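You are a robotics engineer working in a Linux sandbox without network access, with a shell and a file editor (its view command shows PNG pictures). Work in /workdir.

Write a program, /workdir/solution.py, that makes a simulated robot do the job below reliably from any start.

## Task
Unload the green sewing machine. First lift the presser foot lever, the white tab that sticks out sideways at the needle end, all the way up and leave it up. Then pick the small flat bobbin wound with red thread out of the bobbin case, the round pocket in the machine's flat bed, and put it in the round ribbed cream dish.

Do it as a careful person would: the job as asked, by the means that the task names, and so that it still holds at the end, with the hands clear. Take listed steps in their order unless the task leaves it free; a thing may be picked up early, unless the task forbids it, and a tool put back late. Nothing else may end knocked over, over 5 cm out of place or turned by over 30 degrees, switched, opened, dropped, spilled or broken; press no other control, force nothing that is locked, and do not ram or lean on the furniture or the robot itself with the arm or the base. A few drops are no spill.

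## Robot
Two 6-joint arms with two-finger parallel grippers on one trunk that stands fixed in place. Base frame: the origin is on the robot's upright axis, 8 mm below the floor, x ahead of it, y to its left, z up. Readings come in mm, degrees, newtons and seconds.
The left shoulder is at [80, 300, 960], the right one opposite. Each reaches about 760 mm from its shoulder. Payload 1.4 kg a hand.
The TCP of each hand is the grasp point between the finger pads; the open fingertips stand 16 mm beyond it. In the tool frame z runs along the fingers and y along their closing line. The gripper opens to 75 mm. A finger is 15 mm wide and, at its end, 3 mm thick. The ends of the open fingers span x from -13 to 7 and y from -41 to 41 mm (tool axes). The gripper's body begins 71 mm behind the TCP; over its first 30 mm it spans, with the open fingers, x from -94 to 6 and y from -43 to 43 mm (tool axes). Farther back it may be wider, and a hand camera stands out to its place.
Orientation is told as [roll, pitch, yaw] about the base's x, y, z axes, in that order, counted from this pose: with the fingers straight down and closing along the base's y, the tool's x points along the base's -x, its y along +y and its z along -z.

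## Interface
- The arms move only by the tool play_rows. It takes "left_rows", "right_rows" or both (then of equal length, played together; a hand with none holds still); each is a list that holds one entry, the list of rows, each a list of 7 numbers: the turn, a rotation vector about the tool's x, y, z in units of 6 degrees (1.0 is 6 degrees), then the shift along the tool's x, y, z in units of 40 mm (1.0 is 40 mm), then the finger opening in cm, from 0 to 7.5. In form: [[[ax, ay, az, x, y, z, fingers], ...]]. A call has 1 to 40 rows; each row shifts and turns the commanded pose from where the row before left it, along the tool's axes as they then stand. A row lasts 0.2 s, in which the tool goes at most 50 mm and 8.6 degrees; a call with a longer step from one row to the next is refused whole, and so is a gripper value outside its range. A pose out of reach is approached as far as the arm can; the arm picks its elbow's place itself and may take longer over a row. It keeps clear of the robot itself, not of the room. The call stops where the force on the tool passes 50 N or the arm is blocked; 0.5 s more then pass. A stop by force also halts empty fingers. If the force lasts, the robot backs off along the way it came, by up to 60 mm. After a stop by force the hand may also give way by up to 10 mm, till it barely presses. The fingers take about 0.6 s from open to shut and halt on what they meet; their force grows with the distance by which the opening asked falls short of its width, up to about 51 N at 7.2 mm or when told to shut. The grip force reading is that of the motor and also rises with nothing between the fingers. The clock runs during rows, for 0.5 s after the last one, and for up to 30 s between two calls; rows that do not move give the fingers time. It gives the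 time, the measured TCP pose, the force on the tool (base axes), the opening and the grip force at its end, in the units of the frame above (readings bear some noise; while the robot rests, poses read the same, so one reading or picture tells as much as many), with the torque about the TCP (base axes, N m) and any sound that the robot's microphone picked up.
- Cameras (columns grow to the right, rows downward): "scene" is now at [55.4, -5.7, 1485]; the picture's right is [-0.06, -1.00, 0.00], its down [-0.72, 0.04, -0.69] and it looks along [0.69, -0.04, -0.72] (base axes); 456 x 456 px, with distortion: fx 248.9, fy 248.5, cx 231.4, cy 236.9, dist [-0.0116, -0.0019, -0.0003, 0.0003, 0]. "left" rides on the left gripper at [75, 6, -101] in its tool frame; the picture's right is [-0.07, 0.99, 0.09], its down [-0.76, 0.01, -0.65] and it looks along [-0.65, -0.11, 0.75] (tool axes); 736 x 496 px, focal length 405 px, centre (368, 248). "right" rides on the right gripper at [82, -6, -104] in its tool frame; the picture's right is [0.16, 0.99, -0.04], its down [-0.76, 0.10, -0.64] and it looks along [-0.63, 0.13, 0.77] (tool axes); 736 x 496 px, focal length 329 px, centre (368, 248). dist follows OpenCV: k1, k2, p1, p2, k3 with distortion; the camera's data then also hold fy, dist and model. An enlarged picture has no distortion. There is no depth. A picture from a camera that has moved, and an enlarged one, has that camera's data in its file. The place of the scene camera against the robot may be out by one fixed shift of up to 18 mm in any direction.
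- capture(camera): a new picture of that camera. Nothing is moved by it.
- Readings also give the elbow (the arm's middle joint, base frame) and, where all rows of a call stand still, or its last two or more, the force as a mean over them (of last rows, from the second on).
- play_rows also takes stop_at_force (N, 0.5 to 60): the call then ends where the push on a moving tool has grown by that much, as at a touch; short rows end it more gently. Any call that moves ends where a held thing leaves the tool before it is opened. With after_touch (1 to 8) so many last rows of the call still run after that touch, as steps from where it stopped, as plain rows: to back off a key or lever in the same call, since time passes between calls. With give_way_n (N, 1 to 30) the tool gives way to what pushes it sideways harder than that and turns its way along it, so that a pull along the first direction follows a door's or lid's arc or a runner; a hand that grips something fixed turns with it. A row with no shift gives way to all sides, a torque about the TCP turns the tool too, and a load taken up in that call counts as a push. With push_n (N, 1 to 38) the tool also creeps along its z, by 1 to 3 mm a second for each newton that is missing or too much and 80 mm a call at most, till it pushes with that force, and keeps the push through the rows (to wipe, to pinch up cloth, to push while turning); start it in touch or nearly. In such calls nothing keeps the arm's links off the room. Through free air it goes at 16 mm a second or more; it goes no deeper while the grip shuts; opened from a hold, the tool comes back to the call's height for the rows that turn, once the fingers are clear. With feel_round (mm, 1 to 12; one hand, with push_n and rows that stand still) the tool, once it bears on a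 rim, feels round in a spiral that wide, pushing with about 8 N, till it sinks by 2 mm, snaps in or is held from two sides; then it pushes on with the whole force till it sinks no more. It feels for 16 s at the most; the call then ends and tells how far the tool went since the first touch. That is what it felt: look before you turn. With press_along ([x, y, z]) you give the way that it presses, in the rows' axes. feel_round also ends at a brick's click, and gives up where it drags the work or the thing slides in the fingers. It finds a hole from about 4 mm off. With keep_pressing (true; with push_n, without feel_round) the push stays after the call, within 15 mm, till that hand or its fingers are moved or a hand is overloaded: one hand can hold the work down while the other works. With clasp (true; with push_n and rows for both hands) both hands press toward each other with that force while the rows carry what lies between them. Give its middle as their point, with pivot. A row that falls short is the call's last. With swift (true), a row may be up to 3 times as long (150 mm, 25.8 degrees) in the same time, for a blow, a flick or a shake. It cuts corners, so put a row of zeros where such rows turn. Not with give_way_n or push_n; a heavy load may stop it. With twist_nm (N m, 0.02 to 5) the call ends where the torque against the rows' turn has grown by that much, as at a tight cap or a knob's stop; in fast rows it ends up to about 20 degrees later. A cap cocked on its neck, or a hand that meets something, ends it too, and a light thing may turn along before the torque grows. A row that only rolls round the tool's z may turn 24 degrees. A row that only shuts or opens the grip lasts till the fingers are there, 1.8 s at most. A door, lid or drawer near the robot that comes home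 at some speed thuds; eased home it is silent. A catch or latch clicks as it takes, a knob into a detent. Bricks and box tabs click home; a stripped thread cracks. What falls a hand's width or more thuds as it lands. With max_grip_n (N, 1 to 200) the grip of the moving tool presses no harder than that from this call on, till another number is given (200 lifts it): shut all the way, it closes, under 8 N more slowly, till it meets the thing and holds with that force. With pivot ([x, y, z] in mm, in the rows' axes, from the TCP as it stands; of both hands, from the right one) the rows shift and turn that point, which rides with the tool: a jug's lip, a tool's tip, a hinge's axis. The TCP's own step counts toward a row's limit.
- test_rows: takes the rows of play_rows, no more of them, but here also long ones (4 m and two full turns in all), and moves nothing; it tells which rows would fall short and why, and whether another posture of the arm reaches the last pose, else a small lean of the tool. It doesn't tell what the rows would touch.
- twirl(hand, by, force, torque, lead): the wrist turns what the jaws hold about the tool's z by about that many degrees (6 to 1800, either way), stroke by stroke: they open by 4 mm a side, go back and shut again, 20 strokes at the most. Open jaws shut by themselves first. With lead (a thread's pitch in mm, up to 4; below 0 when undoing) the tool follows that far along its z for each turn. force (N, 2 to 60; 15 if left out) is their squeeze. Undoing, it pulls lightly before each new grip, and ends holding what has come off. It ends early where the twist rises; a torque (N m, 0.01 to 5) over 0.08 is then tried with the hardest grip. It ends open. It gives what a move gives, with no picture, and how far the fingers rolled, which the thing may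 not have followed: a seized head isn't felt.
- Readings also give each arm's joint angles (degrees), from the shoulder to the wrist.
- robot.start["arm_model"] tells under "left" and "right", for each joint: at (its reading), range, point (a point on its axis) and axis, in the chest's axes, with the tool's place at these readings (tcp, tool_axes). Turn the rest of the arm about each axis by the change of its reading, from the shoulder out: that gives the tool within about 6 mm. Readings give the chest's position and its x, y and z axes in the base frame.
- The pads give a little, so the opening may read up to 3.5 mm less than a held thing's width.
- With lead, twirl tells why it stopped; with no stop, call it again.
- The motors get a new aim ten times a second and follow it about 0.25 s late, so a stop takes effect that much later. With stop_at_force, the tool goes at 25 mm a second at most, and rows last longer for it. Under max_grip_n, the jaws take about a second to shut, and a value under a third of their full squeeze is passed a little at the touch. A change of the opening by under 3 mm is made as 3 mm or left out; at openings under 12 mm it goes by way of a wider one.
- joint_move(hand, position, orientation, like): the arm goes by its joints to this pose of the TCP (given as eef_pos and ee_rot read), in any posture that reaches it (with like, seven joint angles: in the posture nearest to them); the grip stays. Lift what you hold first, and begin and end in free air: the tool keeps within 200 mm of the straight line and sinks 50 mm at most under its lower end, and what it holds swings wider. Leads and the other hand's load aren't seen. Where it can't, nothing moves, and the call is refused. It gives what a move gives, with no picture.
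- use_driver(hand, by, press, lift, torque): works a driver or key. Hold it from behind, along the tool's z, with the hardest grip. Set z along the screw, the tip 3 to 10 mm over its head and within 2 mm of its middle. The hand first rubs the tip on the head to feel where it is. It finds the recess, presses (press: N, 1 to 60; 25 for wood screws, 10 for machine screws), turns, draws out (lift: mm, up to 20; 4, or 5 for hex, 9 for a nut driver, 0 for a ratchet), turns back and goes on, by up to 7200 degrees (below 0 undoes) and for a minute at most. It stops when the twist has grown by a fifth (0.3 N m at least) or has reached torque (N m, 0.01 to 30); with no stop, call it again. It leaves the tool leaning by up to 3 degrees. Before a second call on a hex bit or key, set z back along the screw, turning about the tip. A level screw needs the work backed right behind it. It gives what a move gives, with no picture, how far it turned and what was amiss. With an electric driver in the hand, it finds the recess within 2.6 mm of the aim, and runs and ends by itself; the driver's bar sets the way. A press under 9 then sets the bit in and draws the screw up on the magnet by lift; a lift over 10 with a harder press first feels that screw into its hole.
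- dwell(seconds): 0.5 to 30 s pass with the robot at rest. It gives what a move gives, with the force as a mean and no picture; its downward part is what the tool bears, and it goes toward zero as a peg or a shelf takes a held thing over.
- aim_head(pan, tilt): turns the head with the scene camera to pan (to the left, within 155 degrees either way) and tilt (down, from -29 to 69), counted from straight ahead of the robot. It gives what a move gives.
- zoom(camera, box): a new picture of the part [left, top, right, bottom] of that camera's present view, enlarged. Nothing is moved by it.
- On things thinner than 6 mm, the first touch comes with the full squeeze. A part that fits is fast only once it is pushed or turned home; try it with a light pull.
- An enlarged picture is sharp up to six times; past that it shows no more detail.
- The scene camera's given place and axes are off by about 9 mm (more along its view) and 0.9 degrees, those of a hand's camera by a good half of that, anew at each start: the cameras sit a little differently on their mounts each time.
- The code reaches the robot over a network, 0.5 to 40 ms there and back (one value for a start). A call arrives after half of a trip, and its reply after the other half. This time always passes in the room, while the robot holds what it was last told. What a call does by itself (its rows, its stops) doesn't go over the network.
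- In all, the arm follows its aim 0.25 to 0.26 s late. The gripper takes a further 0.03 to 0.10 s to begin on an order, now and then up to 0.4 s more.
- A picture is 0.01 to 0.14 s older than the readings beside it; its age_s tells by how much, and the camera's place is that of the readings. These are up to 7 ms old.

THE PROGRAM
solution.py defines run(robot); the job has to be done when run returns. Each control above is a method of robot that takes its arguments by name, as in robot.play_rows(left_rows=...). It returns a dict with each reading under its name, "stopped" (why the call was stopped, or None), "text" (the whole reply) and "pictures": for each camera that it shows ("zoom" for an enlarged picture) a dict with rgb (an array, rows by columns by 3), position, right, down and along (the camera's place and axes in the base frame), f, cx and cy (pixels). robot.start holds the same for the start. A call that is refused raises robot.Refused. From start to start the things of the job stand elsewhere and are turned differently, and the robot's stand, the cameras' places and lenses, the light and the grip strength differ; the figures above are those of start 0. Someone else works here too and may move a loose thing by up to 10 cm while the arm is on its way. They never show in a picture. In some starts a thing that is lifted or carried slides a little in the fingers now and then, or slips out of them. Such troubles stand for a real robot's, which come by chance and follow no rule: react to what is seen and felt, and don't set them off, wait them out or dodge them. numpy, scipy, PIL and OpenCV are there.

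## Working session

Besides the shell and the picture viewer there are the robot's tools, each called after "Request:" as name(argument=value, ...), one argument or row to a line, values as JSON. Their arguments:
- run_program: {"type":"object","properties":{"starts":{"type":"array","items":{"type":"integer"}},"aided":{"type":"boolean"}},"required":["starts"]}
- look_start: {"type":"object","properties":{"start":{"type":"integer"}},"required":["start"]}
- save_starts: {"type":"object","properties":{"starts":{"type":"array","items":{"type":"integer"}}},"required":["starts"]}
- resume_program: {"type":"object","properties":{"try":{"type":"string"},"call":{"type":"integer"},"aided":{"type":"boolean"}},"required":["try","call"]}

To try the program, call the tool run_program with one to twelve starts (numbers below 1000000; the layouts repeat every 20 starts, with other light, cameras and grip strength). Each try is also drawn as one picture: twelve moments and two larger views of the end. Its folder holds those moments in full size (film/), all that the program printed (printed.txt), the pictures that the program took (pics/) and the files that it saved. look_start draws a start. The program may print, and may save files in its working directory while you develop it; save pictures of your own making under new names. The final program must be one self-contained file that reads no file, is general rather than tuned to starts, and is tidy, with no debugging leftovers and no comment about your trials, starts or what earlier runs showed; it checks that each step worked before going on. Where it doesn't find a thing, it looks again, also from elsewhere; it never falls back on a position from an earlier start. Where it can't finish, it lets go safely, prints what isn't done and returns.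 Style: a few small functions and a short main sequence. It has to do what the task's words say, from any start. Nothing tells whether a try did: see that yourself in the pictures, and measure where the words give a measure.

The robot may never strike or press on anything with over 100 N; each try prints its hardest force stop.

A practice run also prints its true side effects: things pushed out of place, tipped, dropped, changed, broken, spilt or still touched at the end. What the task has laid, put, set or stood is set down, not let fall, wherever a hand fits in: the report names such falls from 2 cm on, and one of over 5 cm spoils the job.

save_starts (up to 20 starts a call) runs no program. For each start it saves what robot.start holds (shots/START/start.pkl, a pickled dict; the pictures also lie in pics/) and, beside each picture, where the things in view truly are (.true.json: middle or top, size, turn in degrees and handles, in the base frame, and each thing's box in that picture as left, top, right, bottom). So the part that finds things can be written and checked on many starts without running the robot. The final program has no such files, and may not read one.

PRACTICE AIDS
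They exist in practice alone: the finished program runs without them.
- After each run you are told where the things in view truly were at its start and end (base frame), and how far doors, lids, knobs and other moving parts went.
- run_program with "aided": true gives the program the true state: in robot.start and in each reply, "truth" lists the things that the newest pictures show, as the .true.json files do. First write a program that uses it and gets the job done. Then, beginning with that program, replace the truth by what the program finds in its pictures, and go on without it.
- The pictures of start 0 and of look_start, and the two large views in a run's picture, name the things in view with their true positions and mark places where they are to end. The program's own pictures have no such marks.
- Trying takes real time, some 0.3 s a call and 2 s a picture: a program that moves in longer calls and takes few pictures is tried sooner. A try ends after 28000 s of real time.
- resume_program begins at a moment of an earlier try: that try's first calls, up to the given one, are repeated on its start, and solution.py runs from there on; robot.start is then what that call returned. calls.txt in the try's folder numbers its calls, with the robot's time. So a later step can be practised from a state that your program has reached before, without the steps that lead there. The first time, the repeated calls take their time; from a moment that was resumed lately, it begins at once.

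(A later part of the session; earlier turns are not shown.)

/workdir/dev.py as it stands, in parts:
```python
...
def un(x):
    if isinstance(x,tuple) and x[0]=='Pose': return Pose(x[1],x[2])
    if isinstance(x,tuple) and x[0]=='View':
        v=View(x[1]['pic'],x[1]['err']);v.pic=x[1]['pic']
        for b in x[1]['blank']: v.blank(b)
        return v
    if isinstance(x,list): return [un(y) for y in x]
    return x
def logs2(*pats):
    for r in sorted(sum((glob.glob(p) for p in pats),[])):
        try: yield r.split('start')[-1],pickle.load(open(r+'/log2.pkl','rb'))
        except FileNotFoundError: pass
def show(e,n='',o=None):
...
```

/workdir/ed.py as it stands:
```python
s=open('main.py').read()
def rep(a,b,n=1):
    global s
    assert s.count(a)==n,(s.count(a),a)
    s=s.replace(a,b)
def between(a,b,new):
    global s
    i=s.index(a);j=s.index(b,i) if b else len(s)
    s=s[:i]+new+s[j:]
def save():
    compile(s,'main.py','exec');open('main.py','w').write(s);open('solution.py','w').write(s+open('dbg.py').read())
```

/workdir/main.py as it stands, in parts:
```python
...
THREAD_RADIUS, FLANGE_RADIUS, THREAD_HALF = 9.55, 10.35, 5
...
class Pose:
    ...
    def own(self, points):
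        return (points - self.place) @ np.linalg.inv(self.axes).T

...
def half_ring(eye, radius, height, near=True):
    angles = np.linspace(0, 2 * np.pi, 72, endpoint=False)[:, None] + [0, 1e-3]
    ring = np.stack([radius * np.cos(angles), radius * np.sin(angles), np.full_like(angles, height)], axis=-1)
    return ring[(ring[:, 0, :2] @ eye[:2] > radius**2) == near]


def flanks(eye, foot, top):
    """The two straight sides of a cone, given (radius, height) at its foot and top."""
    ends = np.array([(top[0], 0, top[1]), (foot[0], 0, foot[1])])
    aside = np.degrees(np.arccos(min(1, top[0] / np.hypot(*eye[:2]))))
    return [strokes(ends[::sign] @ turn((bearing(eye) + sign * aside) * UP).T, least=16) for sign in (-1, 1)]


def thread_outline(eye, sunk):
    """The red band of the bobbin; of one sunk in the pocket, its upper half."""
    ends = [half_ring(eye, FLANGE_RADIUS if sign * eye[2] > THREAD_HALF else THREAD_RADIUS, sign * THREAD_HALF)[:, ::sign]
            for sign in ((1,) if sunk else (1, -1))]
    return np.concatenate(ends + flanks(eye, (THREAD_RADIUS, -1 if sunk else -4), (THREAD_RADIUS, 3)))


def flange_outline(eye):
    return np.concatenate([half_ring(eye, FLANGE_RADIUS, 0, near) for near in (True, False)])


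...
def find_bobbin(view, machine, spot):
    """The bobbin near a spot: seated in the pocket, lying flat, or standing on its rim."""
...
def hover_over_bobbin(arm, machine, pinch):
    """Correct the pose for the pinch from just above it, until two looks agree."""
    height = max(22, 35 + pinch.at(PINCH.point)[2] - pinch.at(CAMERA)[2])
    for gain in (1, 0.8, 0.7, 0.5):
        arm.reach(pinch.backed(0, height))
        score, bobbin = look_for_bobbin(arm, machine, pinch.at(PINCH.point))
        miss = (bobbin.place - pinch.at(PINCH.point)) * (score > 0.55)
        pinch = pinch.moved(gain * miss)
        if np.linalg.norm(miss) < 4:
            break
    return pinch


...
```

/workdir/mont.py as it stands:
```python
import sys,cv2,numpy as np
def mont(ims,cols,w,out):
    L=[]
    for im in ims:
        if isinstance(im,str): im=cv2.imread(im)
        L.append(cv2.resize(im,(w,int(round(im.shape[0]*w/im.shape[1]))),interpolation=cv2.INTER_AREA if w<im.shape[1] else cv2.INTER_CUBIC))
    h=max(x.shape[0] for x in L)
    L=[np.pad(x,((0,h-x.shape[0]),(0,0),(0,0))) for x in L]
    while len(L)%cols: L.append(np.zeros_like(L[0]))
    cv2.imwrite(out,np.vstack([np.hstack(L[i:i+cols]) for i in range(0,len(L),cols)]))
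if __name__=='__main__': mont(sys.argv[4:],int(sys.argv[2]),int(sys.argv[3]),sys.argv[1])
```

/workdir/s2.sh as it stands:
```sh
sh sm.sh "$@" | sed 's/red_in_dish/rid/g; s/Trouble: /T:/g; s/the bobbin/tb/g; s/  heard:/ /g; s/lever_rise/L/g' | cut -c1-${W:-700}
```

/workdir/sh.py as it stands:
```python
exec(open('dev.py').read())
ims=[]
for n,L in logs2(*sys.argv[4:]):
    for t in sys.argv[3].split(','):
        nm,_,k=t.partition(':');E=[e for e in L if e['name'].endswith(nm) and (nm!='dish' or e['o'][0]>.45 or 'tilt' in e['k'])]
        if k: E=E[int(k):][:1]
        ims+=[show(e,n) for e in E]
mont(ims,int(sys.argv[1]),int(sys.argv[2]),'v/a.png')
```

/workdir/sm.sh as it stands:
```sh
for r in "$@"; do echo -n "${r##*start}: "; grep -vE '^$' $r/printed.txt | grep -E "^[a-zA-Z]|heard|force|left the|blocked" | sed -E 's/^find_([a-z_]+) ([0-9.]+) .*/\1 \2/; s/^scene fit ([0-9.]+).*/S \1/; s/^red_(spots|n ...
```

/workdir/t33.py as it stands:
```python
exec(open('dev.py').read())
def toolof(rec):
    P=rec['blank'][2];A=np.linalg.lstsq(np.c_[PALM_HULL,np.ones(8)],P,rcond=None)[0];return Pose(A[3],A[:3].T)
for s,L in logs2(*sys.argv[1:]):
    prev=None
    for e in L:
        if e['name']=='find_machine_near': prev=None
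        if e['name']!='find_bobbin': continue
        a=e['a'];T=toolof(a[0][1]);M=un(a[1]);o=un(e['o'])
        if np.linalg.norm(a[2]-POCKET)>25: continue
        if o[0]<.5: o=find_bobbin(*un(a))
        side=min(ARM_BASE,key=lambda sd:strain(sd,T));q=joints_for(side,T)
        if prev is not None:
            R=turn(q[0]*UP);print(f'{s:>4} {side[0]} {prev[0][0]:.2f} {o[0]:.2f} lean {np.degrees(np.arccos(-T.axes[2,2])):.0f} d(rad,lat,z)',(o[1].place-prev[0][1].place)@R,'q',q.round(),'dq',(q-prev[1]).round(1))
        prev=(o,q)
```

```bash
cd /workdir && W=420 sh s2.sh runs/019_*; python t33.py 'runs/019_*'; for r in 137; do grep -v '^$' runs/019_start$r/printed.txt | tail -22 | cut -c1-140; done
```

```text
124: S.84 f.82 m.86 m.77 #18 w33.8 click m.81 L 11.5 S.86 f.86 m.92 b.82 b.83 b.88 d.83 d.86 d.7 rid 1.0 
125: S.91 f.98 m.72 m.77 #17 w37.6 click m.79 L 11.5 S.92 m.82 b.88 b.85 b.82 b.79 d.8 d.87 d.65 rid 1.0 
127: S.89 f.96 m.79 m.8 #15 w29.9 click m.84 L 12.0 S.9 m.83 b.87 b.86 b.84 b.85 b.56 d.74 d.95 d.75 rid 1.0 
129: S.86 f.81 m.86 m.79 #18 w33.7 click m.88 L 12.0 S.9 f.97 m.85 b.85 b.85 b.85 b.66 d.61 d.77 d.71 rid 1.0 
130: S.6 S.84 f.67 m.89 m.82 #21 w36.6 click m.85 L 12.0 S.84 f.92 m.86 b.73 b.8 b.79 b.82 b.77 b.85 d.81 d.77 d.67 rid 1.0 
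131: S.88 f.85 m.92 m.84 #17 w37.1 click m.89 L 12.0 S.9 m.88 b.87 b.83 b.85 b.8 b.85 d.79 d.83 d.66 rid 1.0 
132: S.9 f.88 m.66 m.64 #17 w33.6 click m.67 L 11.0 S.89 m.53 b.66 b.74 b.73 b.5 d.81 d.86 d.77 rid 1.0 
136: S.49 S.65 f.61 m.95 m.89 #21 w33.1 click m.91 L 11.5 S.67 f.98 m.75 b.58 b.61 b.65 d.64 d.69 d.61 rid.0 
137: S.88 f.63 m.95 m.84 #16 w29.2 click m.93 L 12.0 S.88 f.92 m.8 b.86 b.8 b.74 b.48 d.62 d.62 d.77 rid 1.0 
138: S.9 f.97 m.81 m.75 #18 w33.9 click m.78 L 11.5 S.91 m.83 b.85 b.85 b.85 b.86 d.87 d.89 d.86 rid 1.0 
 124 r 0.82 0.83 lean 32 d(rad,lat,z) [ 0.8 -1.1  1.7] q [ 5. 62. 35. 51.  6. -7.] dq [  3.6  15.8 -18.9   4.2  -4.4   9.8]
 124 r 0.83 0.88 lean 32 d(rad,lat,z) [ 1.2  0.7 -0.9] q [ 5. 63. 39. 47.  6. -7.] dq [-0.1  0.3  3.6 -4.1  0.1 -0.1]
 125 r 0.88 0.85 lean 49 d(rad,lat,z) [2.7 2.4 2.3] q [12. 68. 36. 28. -0. -0.] dq [  1.8  16.8 -19.7   0.1  -1.3   0.3]
 125 r 0.85 0.82 lean 49 d(rad,lat,z) [-1.3  0.  -0.3] q [12. 69. 33. 30. -1. -0.] dq [ 0.1  1.3 -2.9  1.5 -0.2  0.2]
 125 r 0.82 0.79 lean 50 d(rad,lat,z) [ 2.5  0.4 -0.5] q [12. 68. 39. 23. -1. -0.] dq [ 0.1 -0.6  5.7 -6.4  0.  -0. ]
 127 r 0.87 0.86 lean 59 d(rad,lat,z) [ -3.1 -10.2  14.9] q [  8.  75.  26.  24.  25. -16.] dq [  3.5  18.9 -30.7  12.8  -2.3   1.5]
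 127 r 0.86 0.84 lean 59 d(rad,lat,z) [-1.6 -4.1 -0.1] q [  6.  72.  27.  25.  26. -17.] dq [-1.2 -2.6  0.6  1.6  1.  -0.5]
 127 r 0.84 0.85 lean 58 d(rad,lat,z) [-1.8 -1.3  1. ] q [  6.  73.  24.  29.  26. -17.] dq [-0.5  1.3 -3.1  3.5  0.2 -0.1]
 127 r 0.85 0.56 lean 60 d(rad,lat,z) [ 9.5  8.4 -5.5] q [  6.  73.  36.  16.  26. -17.] dq [  0.   -0.7  11.8 -13.    0.1   0.1]
 129 r 0.85 0.85 lean 53 d(rad,lat,z) [-1.  -2.7  6.3] q [13. 69. 34. 24. -0. -0.] dq [  1.8  16.8 -22.6   4.1  -1.3   0.8]
 129 r 0.85 0.85 lean 53 d(rad,lat,z) [-0.3 -2.   0.5] q [13. 69. 33. 25.  0. -1.] dq [-0.2 -0.1 -1.1  1.3  0.3 -0.3]
 129 r 0.85 0.66 lean 54 d(rad,lat,z) [ 3.6  1.  -3. ] q [13. 69. 39. 17.  0. -1.] dq [-0.1 -0.1  6.7 -7.6  0.1 -0.2]
 130 l 0.73 0.80 lean 38 d(rad,lat,z) [-9.7 -0.7 -4.7] q [ 5. 63. 34. 45.  3. -3.] dq [  4.    6.8   5.2 -18.   -0.3   2.6]
 130 l 0.80 0.79 lean 39 d(rad,lat,z) [-4.6 -5.5  0.6] q [ 5. 57. 45. 39.  3. -3.] dq [-0.1 -5.9 11.  -6.   0.  -0.2]
 130 l 0.79 0.82 lean 39 d(rad,lat,z) [-0.1 -3.  -0.2] q [ 5. 56. 46. 39.  3. -4.] dq [-0.3 -0.6  1.  -0.3  0.  -0.3]
 130 l 0.82 0.77 lean 39 d(rad,lat,z) [ 0.7  0.4 -0.7] q [ 4. 56. 46. 39.  4. -4.] dq [-0.5 -0.4 -0.   0.5  0.2 -0.3]
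 130 l 0.77 0.85 lean 39 d(rad,lat,z) [-3.7 -1.5 -1.3] q [ 4. 56. 51. 34.  4. -4.] dq [-0.1 -0.1  4.8 -4.8  0.   0. ]
 131 r 0.87 0.83 lean 46 d(rad,lat,z) [-0.   1.   0.1] q [21. 69. 30. 34. -0. -0.] dq [  0.8  19.  -24.6   5.1  -0.9   0.2]
 131 r 0.83 0.85 lean 47 d(rad,lat,z) [ 1.3 -0.4 -0.3] q [21. 68. 36. 29. -1. -0.] dq [ 0.1 -1.2  5.3 -5.1 -0.3  0.1]
 131 r 0.85 0.80 lean 48 d(rad,lat,z) [-0.7 -1.1 -0.3] q [21. 69. 36. 27. -0. -0.] dq [-0.1  0.6  0.8 -2.1  0.5  0. ]
 131 r 0.80 0.85 lean 49 d(rad,lat,z) [ 1.1 -1.  -0.2] q [20. 67. 41. 24. -0. -0.] dq [-0.1 -2.   4.4 -3.2 -0.3 -0. ]
 132 l 0.66 0.74 lean 60 d(rad,lat,z) [-15.2   8.2   4.1] q [  0.  73.  27.  22. -21.  13.] dq [  0.3  18.5 -29.9   8.1  -4.9   1.7]
 132 l 0.74 0.73 lean 60 d(rad,lat,z) [-0.   0.6  1.3] q [  1.  67.  38.  18. -22.  13.] dq [ 0.8 -6.3 11.3 -4.6 -1.   0.6]
 132 l 0.73 0.50 lean 60 d(rad,lat,z) [-32.3 -20.9   7.3] q [  1.  68.  45.   9. -22.  13.] dq [ 0.   1.3  6.7 -8.5  0.   0. ]
 136 l 0.58 0.61 lean 19 d(rad,lat,z) [ 0.5  3.3 -2. ] q [ 6. 45. 67. 50. -5.  7.] dq [  3.9   2.8   6.7 -10.3  -3.6   2. ]
 136 l 0.61 0.65 lean 19 d(rad,lat,z) [-0.   1.  -1.9] q [ 7. 46. 70. 46. -5.  8.] dq [ 0.4  1.   3.2 -4.2 -0.1  0.3]
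 137 r 0.86 0.80 lean 58 d(rad,lat,z) [-6.7  2.6  9.8] q [15. 75. 26. 22. -1. -1.] dq [  1.8  20.9 -36.9  18.6  -2.1  -0.5]
 137 r 0.80 0.74 lean 57 d(rad,lat,z) [ 1.4 -0.3 -1.2] q [16. 71. 31. 21. -1. -1.] dq [ 0.3 -3.6  5.6 -1.2 -0.3 -0.2]
 137 r 0.74 0.48 lean 58 d(rad,lat,z) [ 9.5  0.3 -1.1] q [16. 72. 38. 12. -1. -1.] dq [-0.1  0.8  6.4 -8.4 -0.2  0. ]
 138 r 0.85 0.85 lean 45 d(rad,lat,z) [ 0.1 -1.2 -0.9] q [25. 67. 35. 33.  1.  1.] dq [  0.9  16.7 -20.1   2.7   0.8   1.3]
 138 r 0.85 0.85 lean 46 d(rad,lat,z) [ 0.  -3.1 -0.2] q [25. 66. 41. 27.  1.  1.] dq [-0.2 -0.6  5.7 -6.6 -0.1  0. ]
 138 r 0.85 0.86 lean 46 d(rad,lat,z) [ 0.7  0.8 -0.4] q [25. 65. 44. 25.  1.  1.] dq [-0.1 -1.8  3.4 -1.6  0.1 -0.2]
  #47 56.5 r line/straddle_bobbin [737.7,-115.4,849.5] e [0.5,-1.0,4.9] w 39.6 
red_near [746.8,-112.0,835.9]
find_bobbin 0.48 [756.2,-109.1,834.6] up [1.9,2.3] yaw 52.0 
  #50 59.2 r fingers/pick_bobbin [738.5,-115.3,849.0] e [1.3,-0.9,4.4] w 19.6 
  #51 60.9 r line/rise [736.5,-115.5,878.9] e [-0.7,-1.1,-0.7] w 19.6 
  #52 66.0 r travel/carry_to_dish [486.6,-103.0,899.3] e [-2.3,0.2,-1.3] w 19.6 
find_dish 0.62 [501.3,-95.0,776.1] up [0.8,-0.5] yaw 52.5 [88.1,47.4]
  #54 69.2 r line/reach [489.8,-100.4,868.8] e [-1.4,-0.7,0.3] w 19.6 
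  #55 70.2 r reach/carry_to_dish [489.5,-100.1,867.1] e [-1.7,-0.4,-1.4] w 19.6 
  #56 71.2 r reach/carry_to_dish [492.0,-99.3,868.4] e [0.8,0.4,-0.1] w 19.6 
find_dish 0.62 [505.2,-92.5,774.5] up [2.3,1.9] yaw 52.5 [88.1,47.4]
  #58 73.4 r line/set_down [500.6,-94.7,860.3] e [-2.3,-1.2,-0.1] w 19.6 
  #59 75.2 r line/reach [501.4,-94.0,821.9] e [-1.5,-0.5,1.5] w 19.6 
  #60 76.1 r reach/set_down [501.0,-93.9,818.3] e [-1.9,-0.4,-2.1] w 19.6 
  #61 77.1 r reach/set_down [503.3,-93.7,818.2] e [0.4,-0.2,-2.2] w 19.6 
  #62 78.8 r line/set_down [506.5,-91.7,813.7] e [3.6,1.8,8.3] w 19.6 
  #63 80.2 r fingers/set_down [507.3,-91.5,812.1] e [4.4,2.0,6.7] w 29.6 
  #64 82.7 r line/rise [501.2,-94.4,872.5] e [-1.7,-0.9,-2.9] w 29.6 
  #65 88.5 r travel/move_bobbin [490.6,-100.9,892.0] e [-2.2,0.5,-1.6] w 29.6 
find_dish 0.77 [502.0,-92.7,775.1] up [3.6,1.1] yaw 52.6 [88.1,47.5]
red_in_dish 1.0
  #67 92.5 r send_home/withdraw [393.4,-299.3,883.9] e [-0.2,-0.1,-0.1] w 29.6 
```

```bash
cd /workdir && python sh.py 4 480 dish:-3,dish:-2,dish:-1,bobbin:-1 runs/019_start137 runs/019_start125 runs/019_start129
```

```text
Traceback (most recent call last):
  File "/workdir/sh.py", line 5, in <module>
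    nm,_,k=t.partition(':');E=[e for e in L if e['name'].endswith(nm) and (nm!='dish' or e['o'][0]>.45 or 'tilt' in e['k'])]
                                                                                         ~~~~~~^^^
TypeError: 'bool' object is not subscriptable
```

View /workdir/v/a.png

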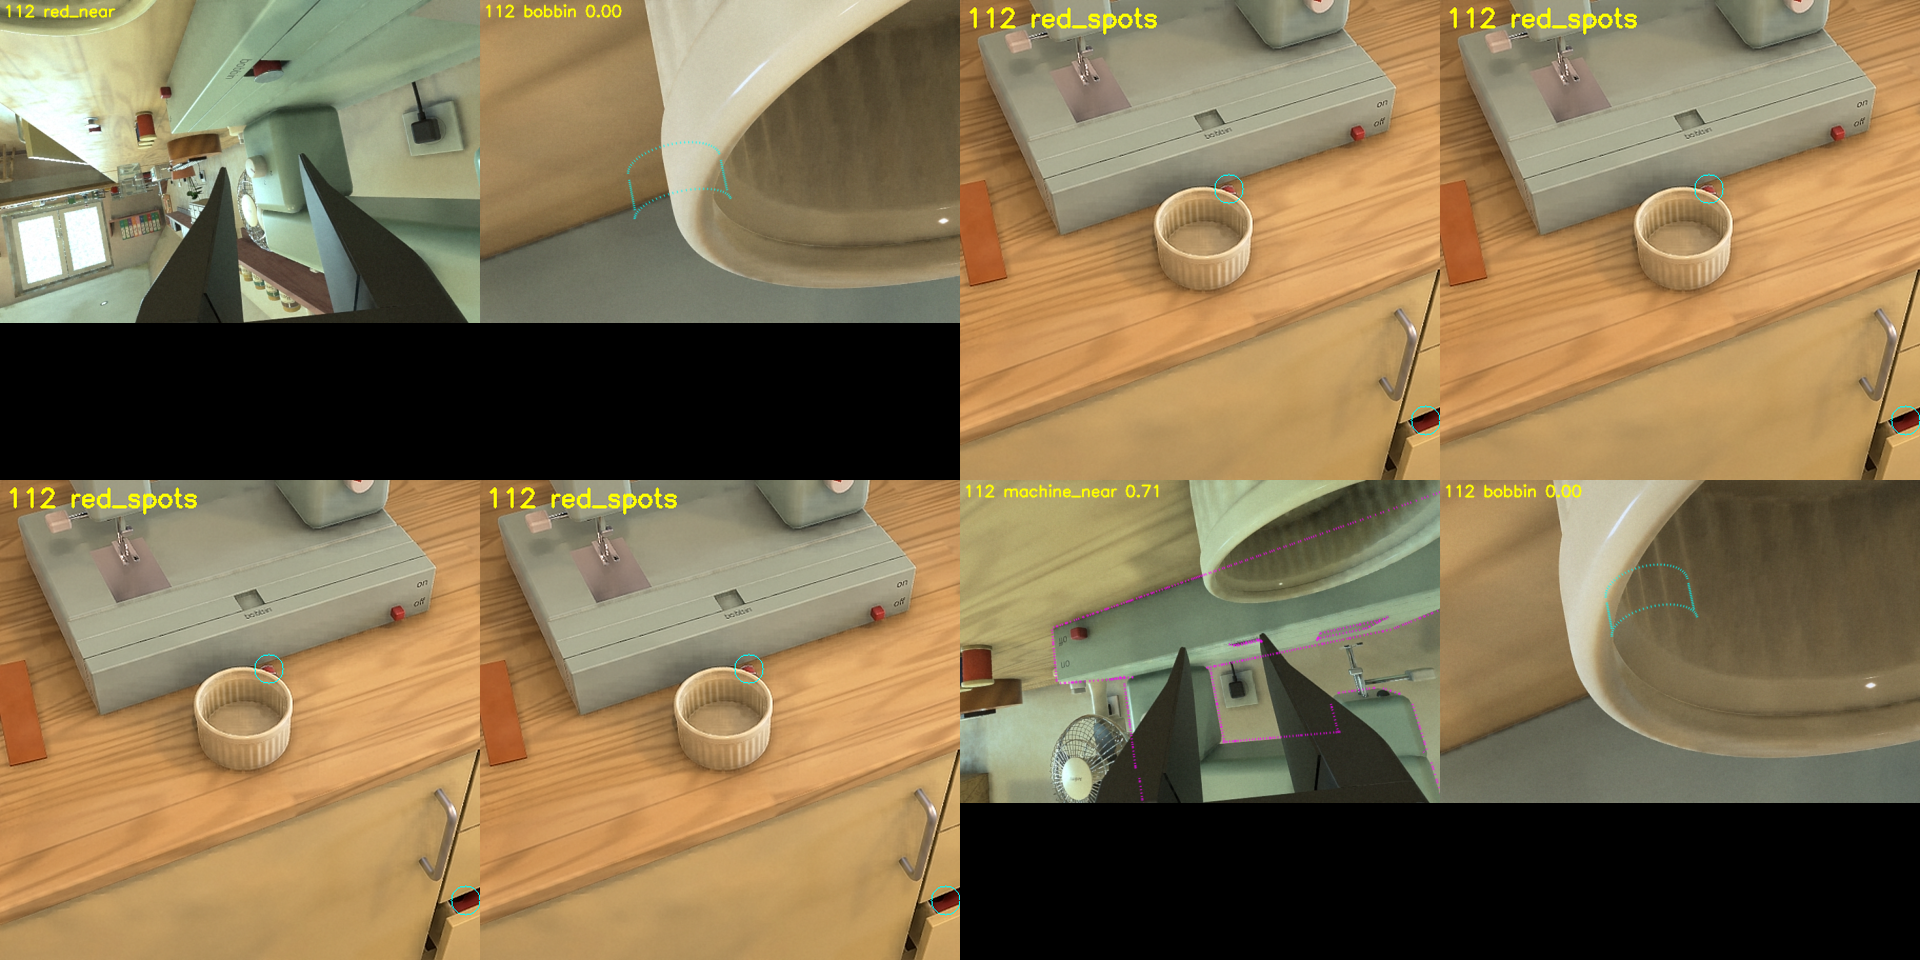

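```bash
cd /workdir && python sh.py 4 480 machine_zoom:1,machine_near:3,bobbin:0,find_dish:-1 runs/019_start136 runs/019_start132 && grep -v '^$' runs/019_start132/printed.txt | grep -v '^  #' | cut -c1-120
```

```text
find_machine 0.91 [851.9,323.7,748.9] up [0.0,0.0] yaw 39.5 
scene fit 0.9 [851.4,324.7,748.2]
find_fingers 0.88 [-4.0,2.5,-1.3] up [51.8,4.8] yaw -84.8 
find_machine_near 0.66 [754.0,455.6,896.1] up [-0.4,1.2] yaw 40.0 
find_machine_near 0.64 [751.9,455.0,895.5] up [-0.5,1.5] yaw 40.2 
find_machine_near 0.67 [755.9,459.7,897.5] up [0.6,0.6] yaw 40.0 
lever_rise 11.0
find_machine 0.94 [852.1,319.9,774.6] up [0.0,0.0] yaw 39.0 
scene fit 0.89 [848.9,320.0,776.2]
red_spots [[-111.5,13.9,65.0],[-485.5,-43.7,5.0]]
red_spots [[-111.5,13.9,65.0],[-143.4,-286.3,5.0]]
find_machine_near 0.53 [760.1,254.3,843.0] up [0.0,2.1] yaw 40.2 
red_near [762.8,253.2,841.3]
red_near [762.8,253.3,841.1]
find_bobbin 0.66 [772.7,251.2,839.3] up [0.1,0.2] yaw 39.4 
red_near [772.8,251.1,840.0]
find_bobbin 0.74 [757.4,259.4,843.3] up [0.2,0.2] yaw 39.4 
red_near [757.7,259.2,844.7]
find_bobbin 0.73 [757.4,260.0,844.6] up [0.2,0.2] yaw 39.4 
red_near [731.8,232.9,848.6]
find_bobbin 0.5 [725.6,238.4,852.0] up [0.0,0.0] yaw 39.4 
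find_dish 0.81 [627.3,223.9,783.4] up [1.4,0.7] yaw 39.4 [94.4,49.0]
find_dish 0.86 [626.3,223.9,781.8] up [2.0,0.6] yaw 39.4 [94.4,49.0]
find_dish 0.77 [626.0,227.9,783.3] up [2.1,-1.3] yaw 39.5 [94.4,49.0]
red_in_dish 1.0
```

View /workdir/v/a.png

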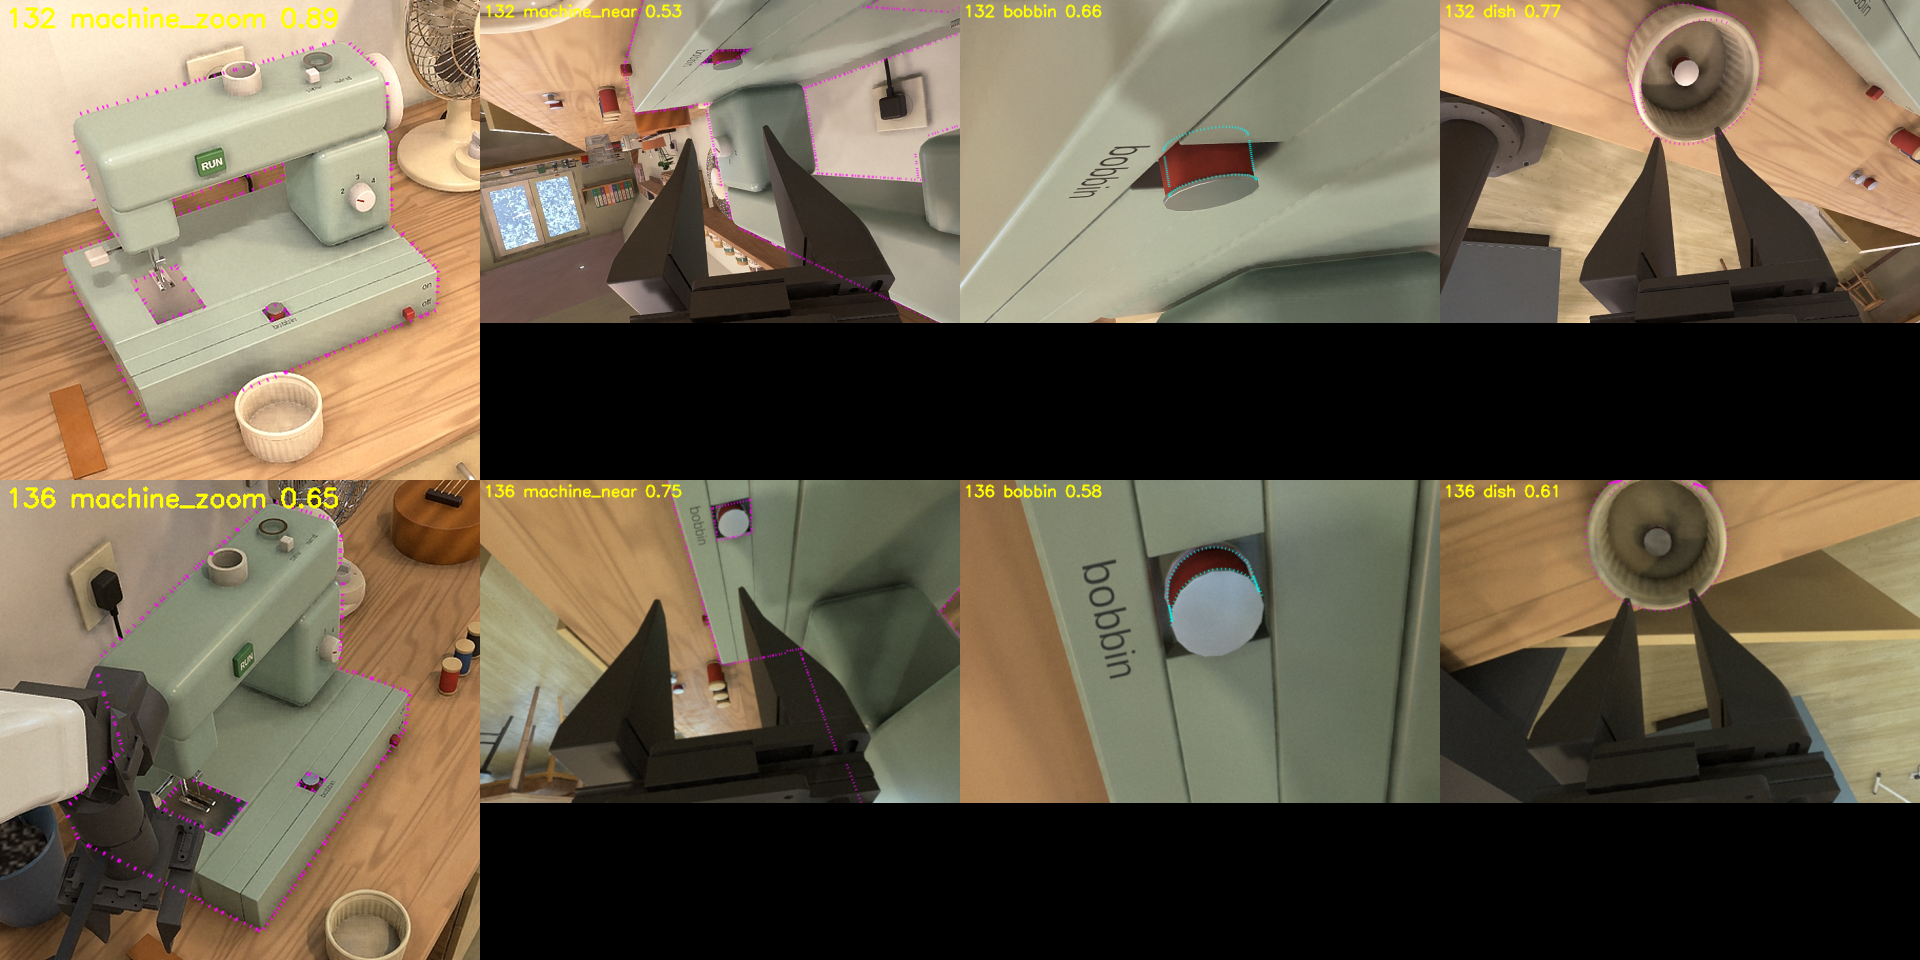

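```bash
cd /workdir && python - <<'E'
exec(open('ed.py').read())
between('def thread_outline(','def flange_outline(','''def thread_outline(eye, sunk):
    """The red band of the bobbin. The pocket hides its lower half from a low eye, the flange its flanks from a high one."""
    upper, lower = (half_ring(eye, FLANGE_RADIUS if sign * eye[2] > THREAD_HALF else THREAD_RADIUS, sign * THREAD_HALF)[:, ::sign]
                    for sign in (1, -1))
    if abs(eye[2]) > 1.2 * np.hypot(*eye[:2]):
        return np.concatenate([upper, lower])
    sides = flanks(eye, (THREAD_RADIUS, -1 if sunk else -4), (THREAD_RADIUS, 3))
    return np.concatenate([upper, *sides] if sunk else [upper, lower, *sides])


''')
save()
E
cat > t32.py <<'E'
exec(open('dev.py').read())
n=0;ims=[]
for s,L in logs2('runs/01[34589]_*'):
    for i,e in enumerate([e for e in L if e['name']=='find_bobbin']):
        a=un(e['a']);old=un(e['o']);eye=old[1].own(a[0].eye);el=np.degrees(np.arctan2(eye[2],np.hypot(*eye[:2])))
        if old[0]>.7 and abs(el)<48: continue
        new=find_bobbin(*a);n+=1
        d=np.linalg.norm(new[1].place-old[1].place)
        if d>.5 or abs(new[0]-old[0])>.03:
            print(s,i,'el %d old %.2f new %.2f'%(el,old[0],new[0]),new[1].place-old[1].place, new[1].place,'tilt %d'%np.degrees(np.arccos(abs(new[1].axes[2,2]))))
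            if d>2.5: ims.append(show(e,f'{s}.{i}',new))
print(n);mont(ims[:16],4,400,'v/a.png')
E
python t32.py
```

```text
56 0 el 48 old 0.64 new 0.82 [ 1.1 -0.1  0.3] [556.1 345.8 824.4] tilt 4
53 0 el 50 old 0.69 new 0.71 [ 1.5 -0.1 -1.6] [573.2 363.4 836.8] tilt 5
56 0 el 48 old 0.61 new 0.87 [-0.2  0.2  2.4] [555.4 346.2 825.2] tilt 3
62 0 el 56 old 0.54 new 0.81 [ 4.5  0.5 -6.7] [584.2 336.8 824.6] tilt 1
62 2 el 48 old 0.78 new 0.78 [-1.1 -2.1  3.2] [567.2 280.5 777.6] tilt 1
62 4 el 48 old 0.76 new 0.75 [ 0.2  0.4 -0.5] [568.5 282.6 774.8] tilt 1
62 8 el 48 old 0.71 new 0.73 [-0.2 -0.4  0.6] [568.7 282.3 775. ] tilt 1
62 10 el 49 old 0.79 new 0.72 [ 1.2  2.3 -3.4] [574.4 282.9 774.5] tilt 1
77 3 el 47 old 0.69 new 0.85 [ 0.3  0.2 -1.3] [ 558.2 -186.   784.7] tilt 85
103 2 el 56 old 0.70 new 0.90 [ 3.6  0.9 -5.5] [ 485.4 -202.6  792.1] tilt 4
107 1 el -2 old 0.47 new 0.62 [7.1 5.7 0.4] [ 747.1 -155.2  842.4] tilt 2
107 3 el -2 old 0.44 new 0.52 [ 8.  -1.9  0.3] [ 756.  -161.2  840.5] tilt 3
110 6 el 51 old 0.53 new 0.84 [ 1.2 -3.2 -4.6] [580.6 262.8 783. ] tilt 6
110 7 el 49 old 0.00 new 0.00 [-2.   3.   0.3] [586.5 284.8 783.6] tilt 6
110 8 el 57 old 0.00 new 0.00 [0.1 0.4 0.4] [577.  280.7 797.6] tilt 6
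110 9 el 50 old 0.57 new 0.74 [  4.  -13.8 -19.7] [581.3 258.6 776.3] tilt 6
110 11 el 69 old 0.11 new 0.09 [  4.4   7.1 -14.7] [562.9 289.  794.1] tilt 83
110 12 el 32 old 0.43 new 0.44 [-0.4 -0.2  0.4] [559.8 258.  802.7] tilt 0
110 13 el 78 old 0.59 new 0.68 [-3.9 -2.   5.6] [568.6 269.  789.2] tilt 6
45 2 el 48 old 0.74 new 0.78 [-0.2 -0.1  0.3] [ 564.9 -128.9  782.7] tilt 0
56 0 el 74 old 0.64 new 0.84 [ 5.9 -0.9 -7.6] [558.5 345.6 824. ] tilt 3
56 2 el 54 old 0.73 new 0.76 [  7.1   0.9 -10.5] [522.7 234.  763.4] tilt 0
62 0 el 53 old 0.68 new 0.84 [ 5.3 -0.2 -7.7] [582.7 335.8 826.1] tilt 0
62 2 el 73 old 0.55 new 0.78 [ 3.9  0.  -4.4] [579.6 335.3 829.6] tilt 1
100 4 el 22 old 0.69 new 0.84 [-2.2 -6.5  5. ] [ 568.2 -167.7  791.1] tilt 3
107 2 el -6 old 0.27 new 0.52 [ 4.6  3.7 -6.7] [ 757.  -148.5  838.6] tilt 2
107 4 el 1 old 0.29 new 0.83 [14.1 -7.6  3.8] [ 744.3 -162.7  845.1] tilt 3
110 6 el 1 old 0.46 new 0.51 [-1.4  6.7 -2. ] [612.9 291.3 806.3] tilt 81
110 7 el -12 old 0.25 new 0.25 [ 0.1 -0.4 -0.3] [610.3 282.5 798.8] tilt 85
117 2 el -62 old 0.02 new 0.02 [ -6.7 -10.7   9.6] [ 748.6 -117.4  841.5] tilt 86
121 0 el 52 old 0.72 new 0.55 [ 0.1  0.  -1.2] [583.4 330.9 833.1] tilt 1
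121 4 el 51 old 0.75 new 0.66 [ 2.8  1.5 -6.2] [564.8 240.2 772.2] tilt 6
136 0 el 59 old 0.58 new 0.81 [  8.4   0.3 -14.3] [558.8 345.5 819.3] tilt 3
136 1 el 52 old 0.61 new 0.55 [-0.9  0.1 -0.3] [549.6 348.6 831.3] tilt 3
63
```

View /workdir/v/a.png

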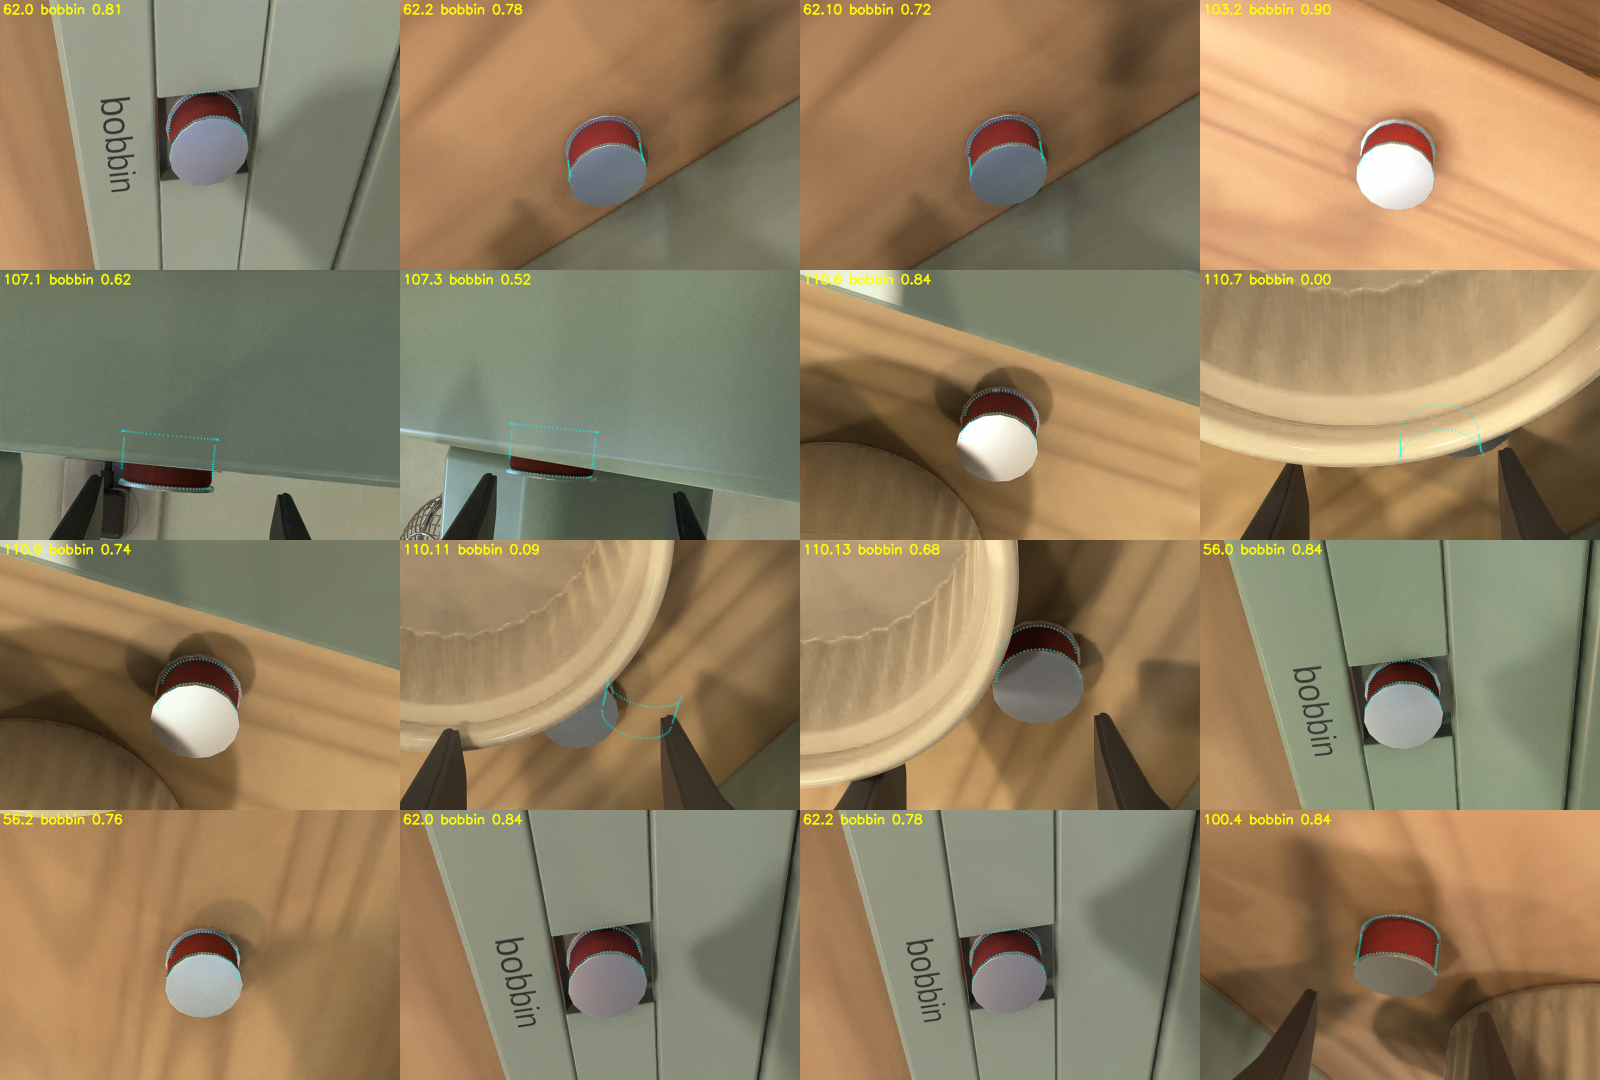

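```bash
cd /workdir && python - <<'E'
exec(open('ed.py').read())
old=open('main_v3.py').read()
between('def thread_outline(','def flange_outline(',old[old.index('def thread_outline('):old.index('def flange_outline(')])
rep('(score > 0.55)','(score > 0.5)')
save()
E
cp main.py main_v4.py; diff main.py main_v3.py | grep -c '^[<>]'
```

```text
86
```

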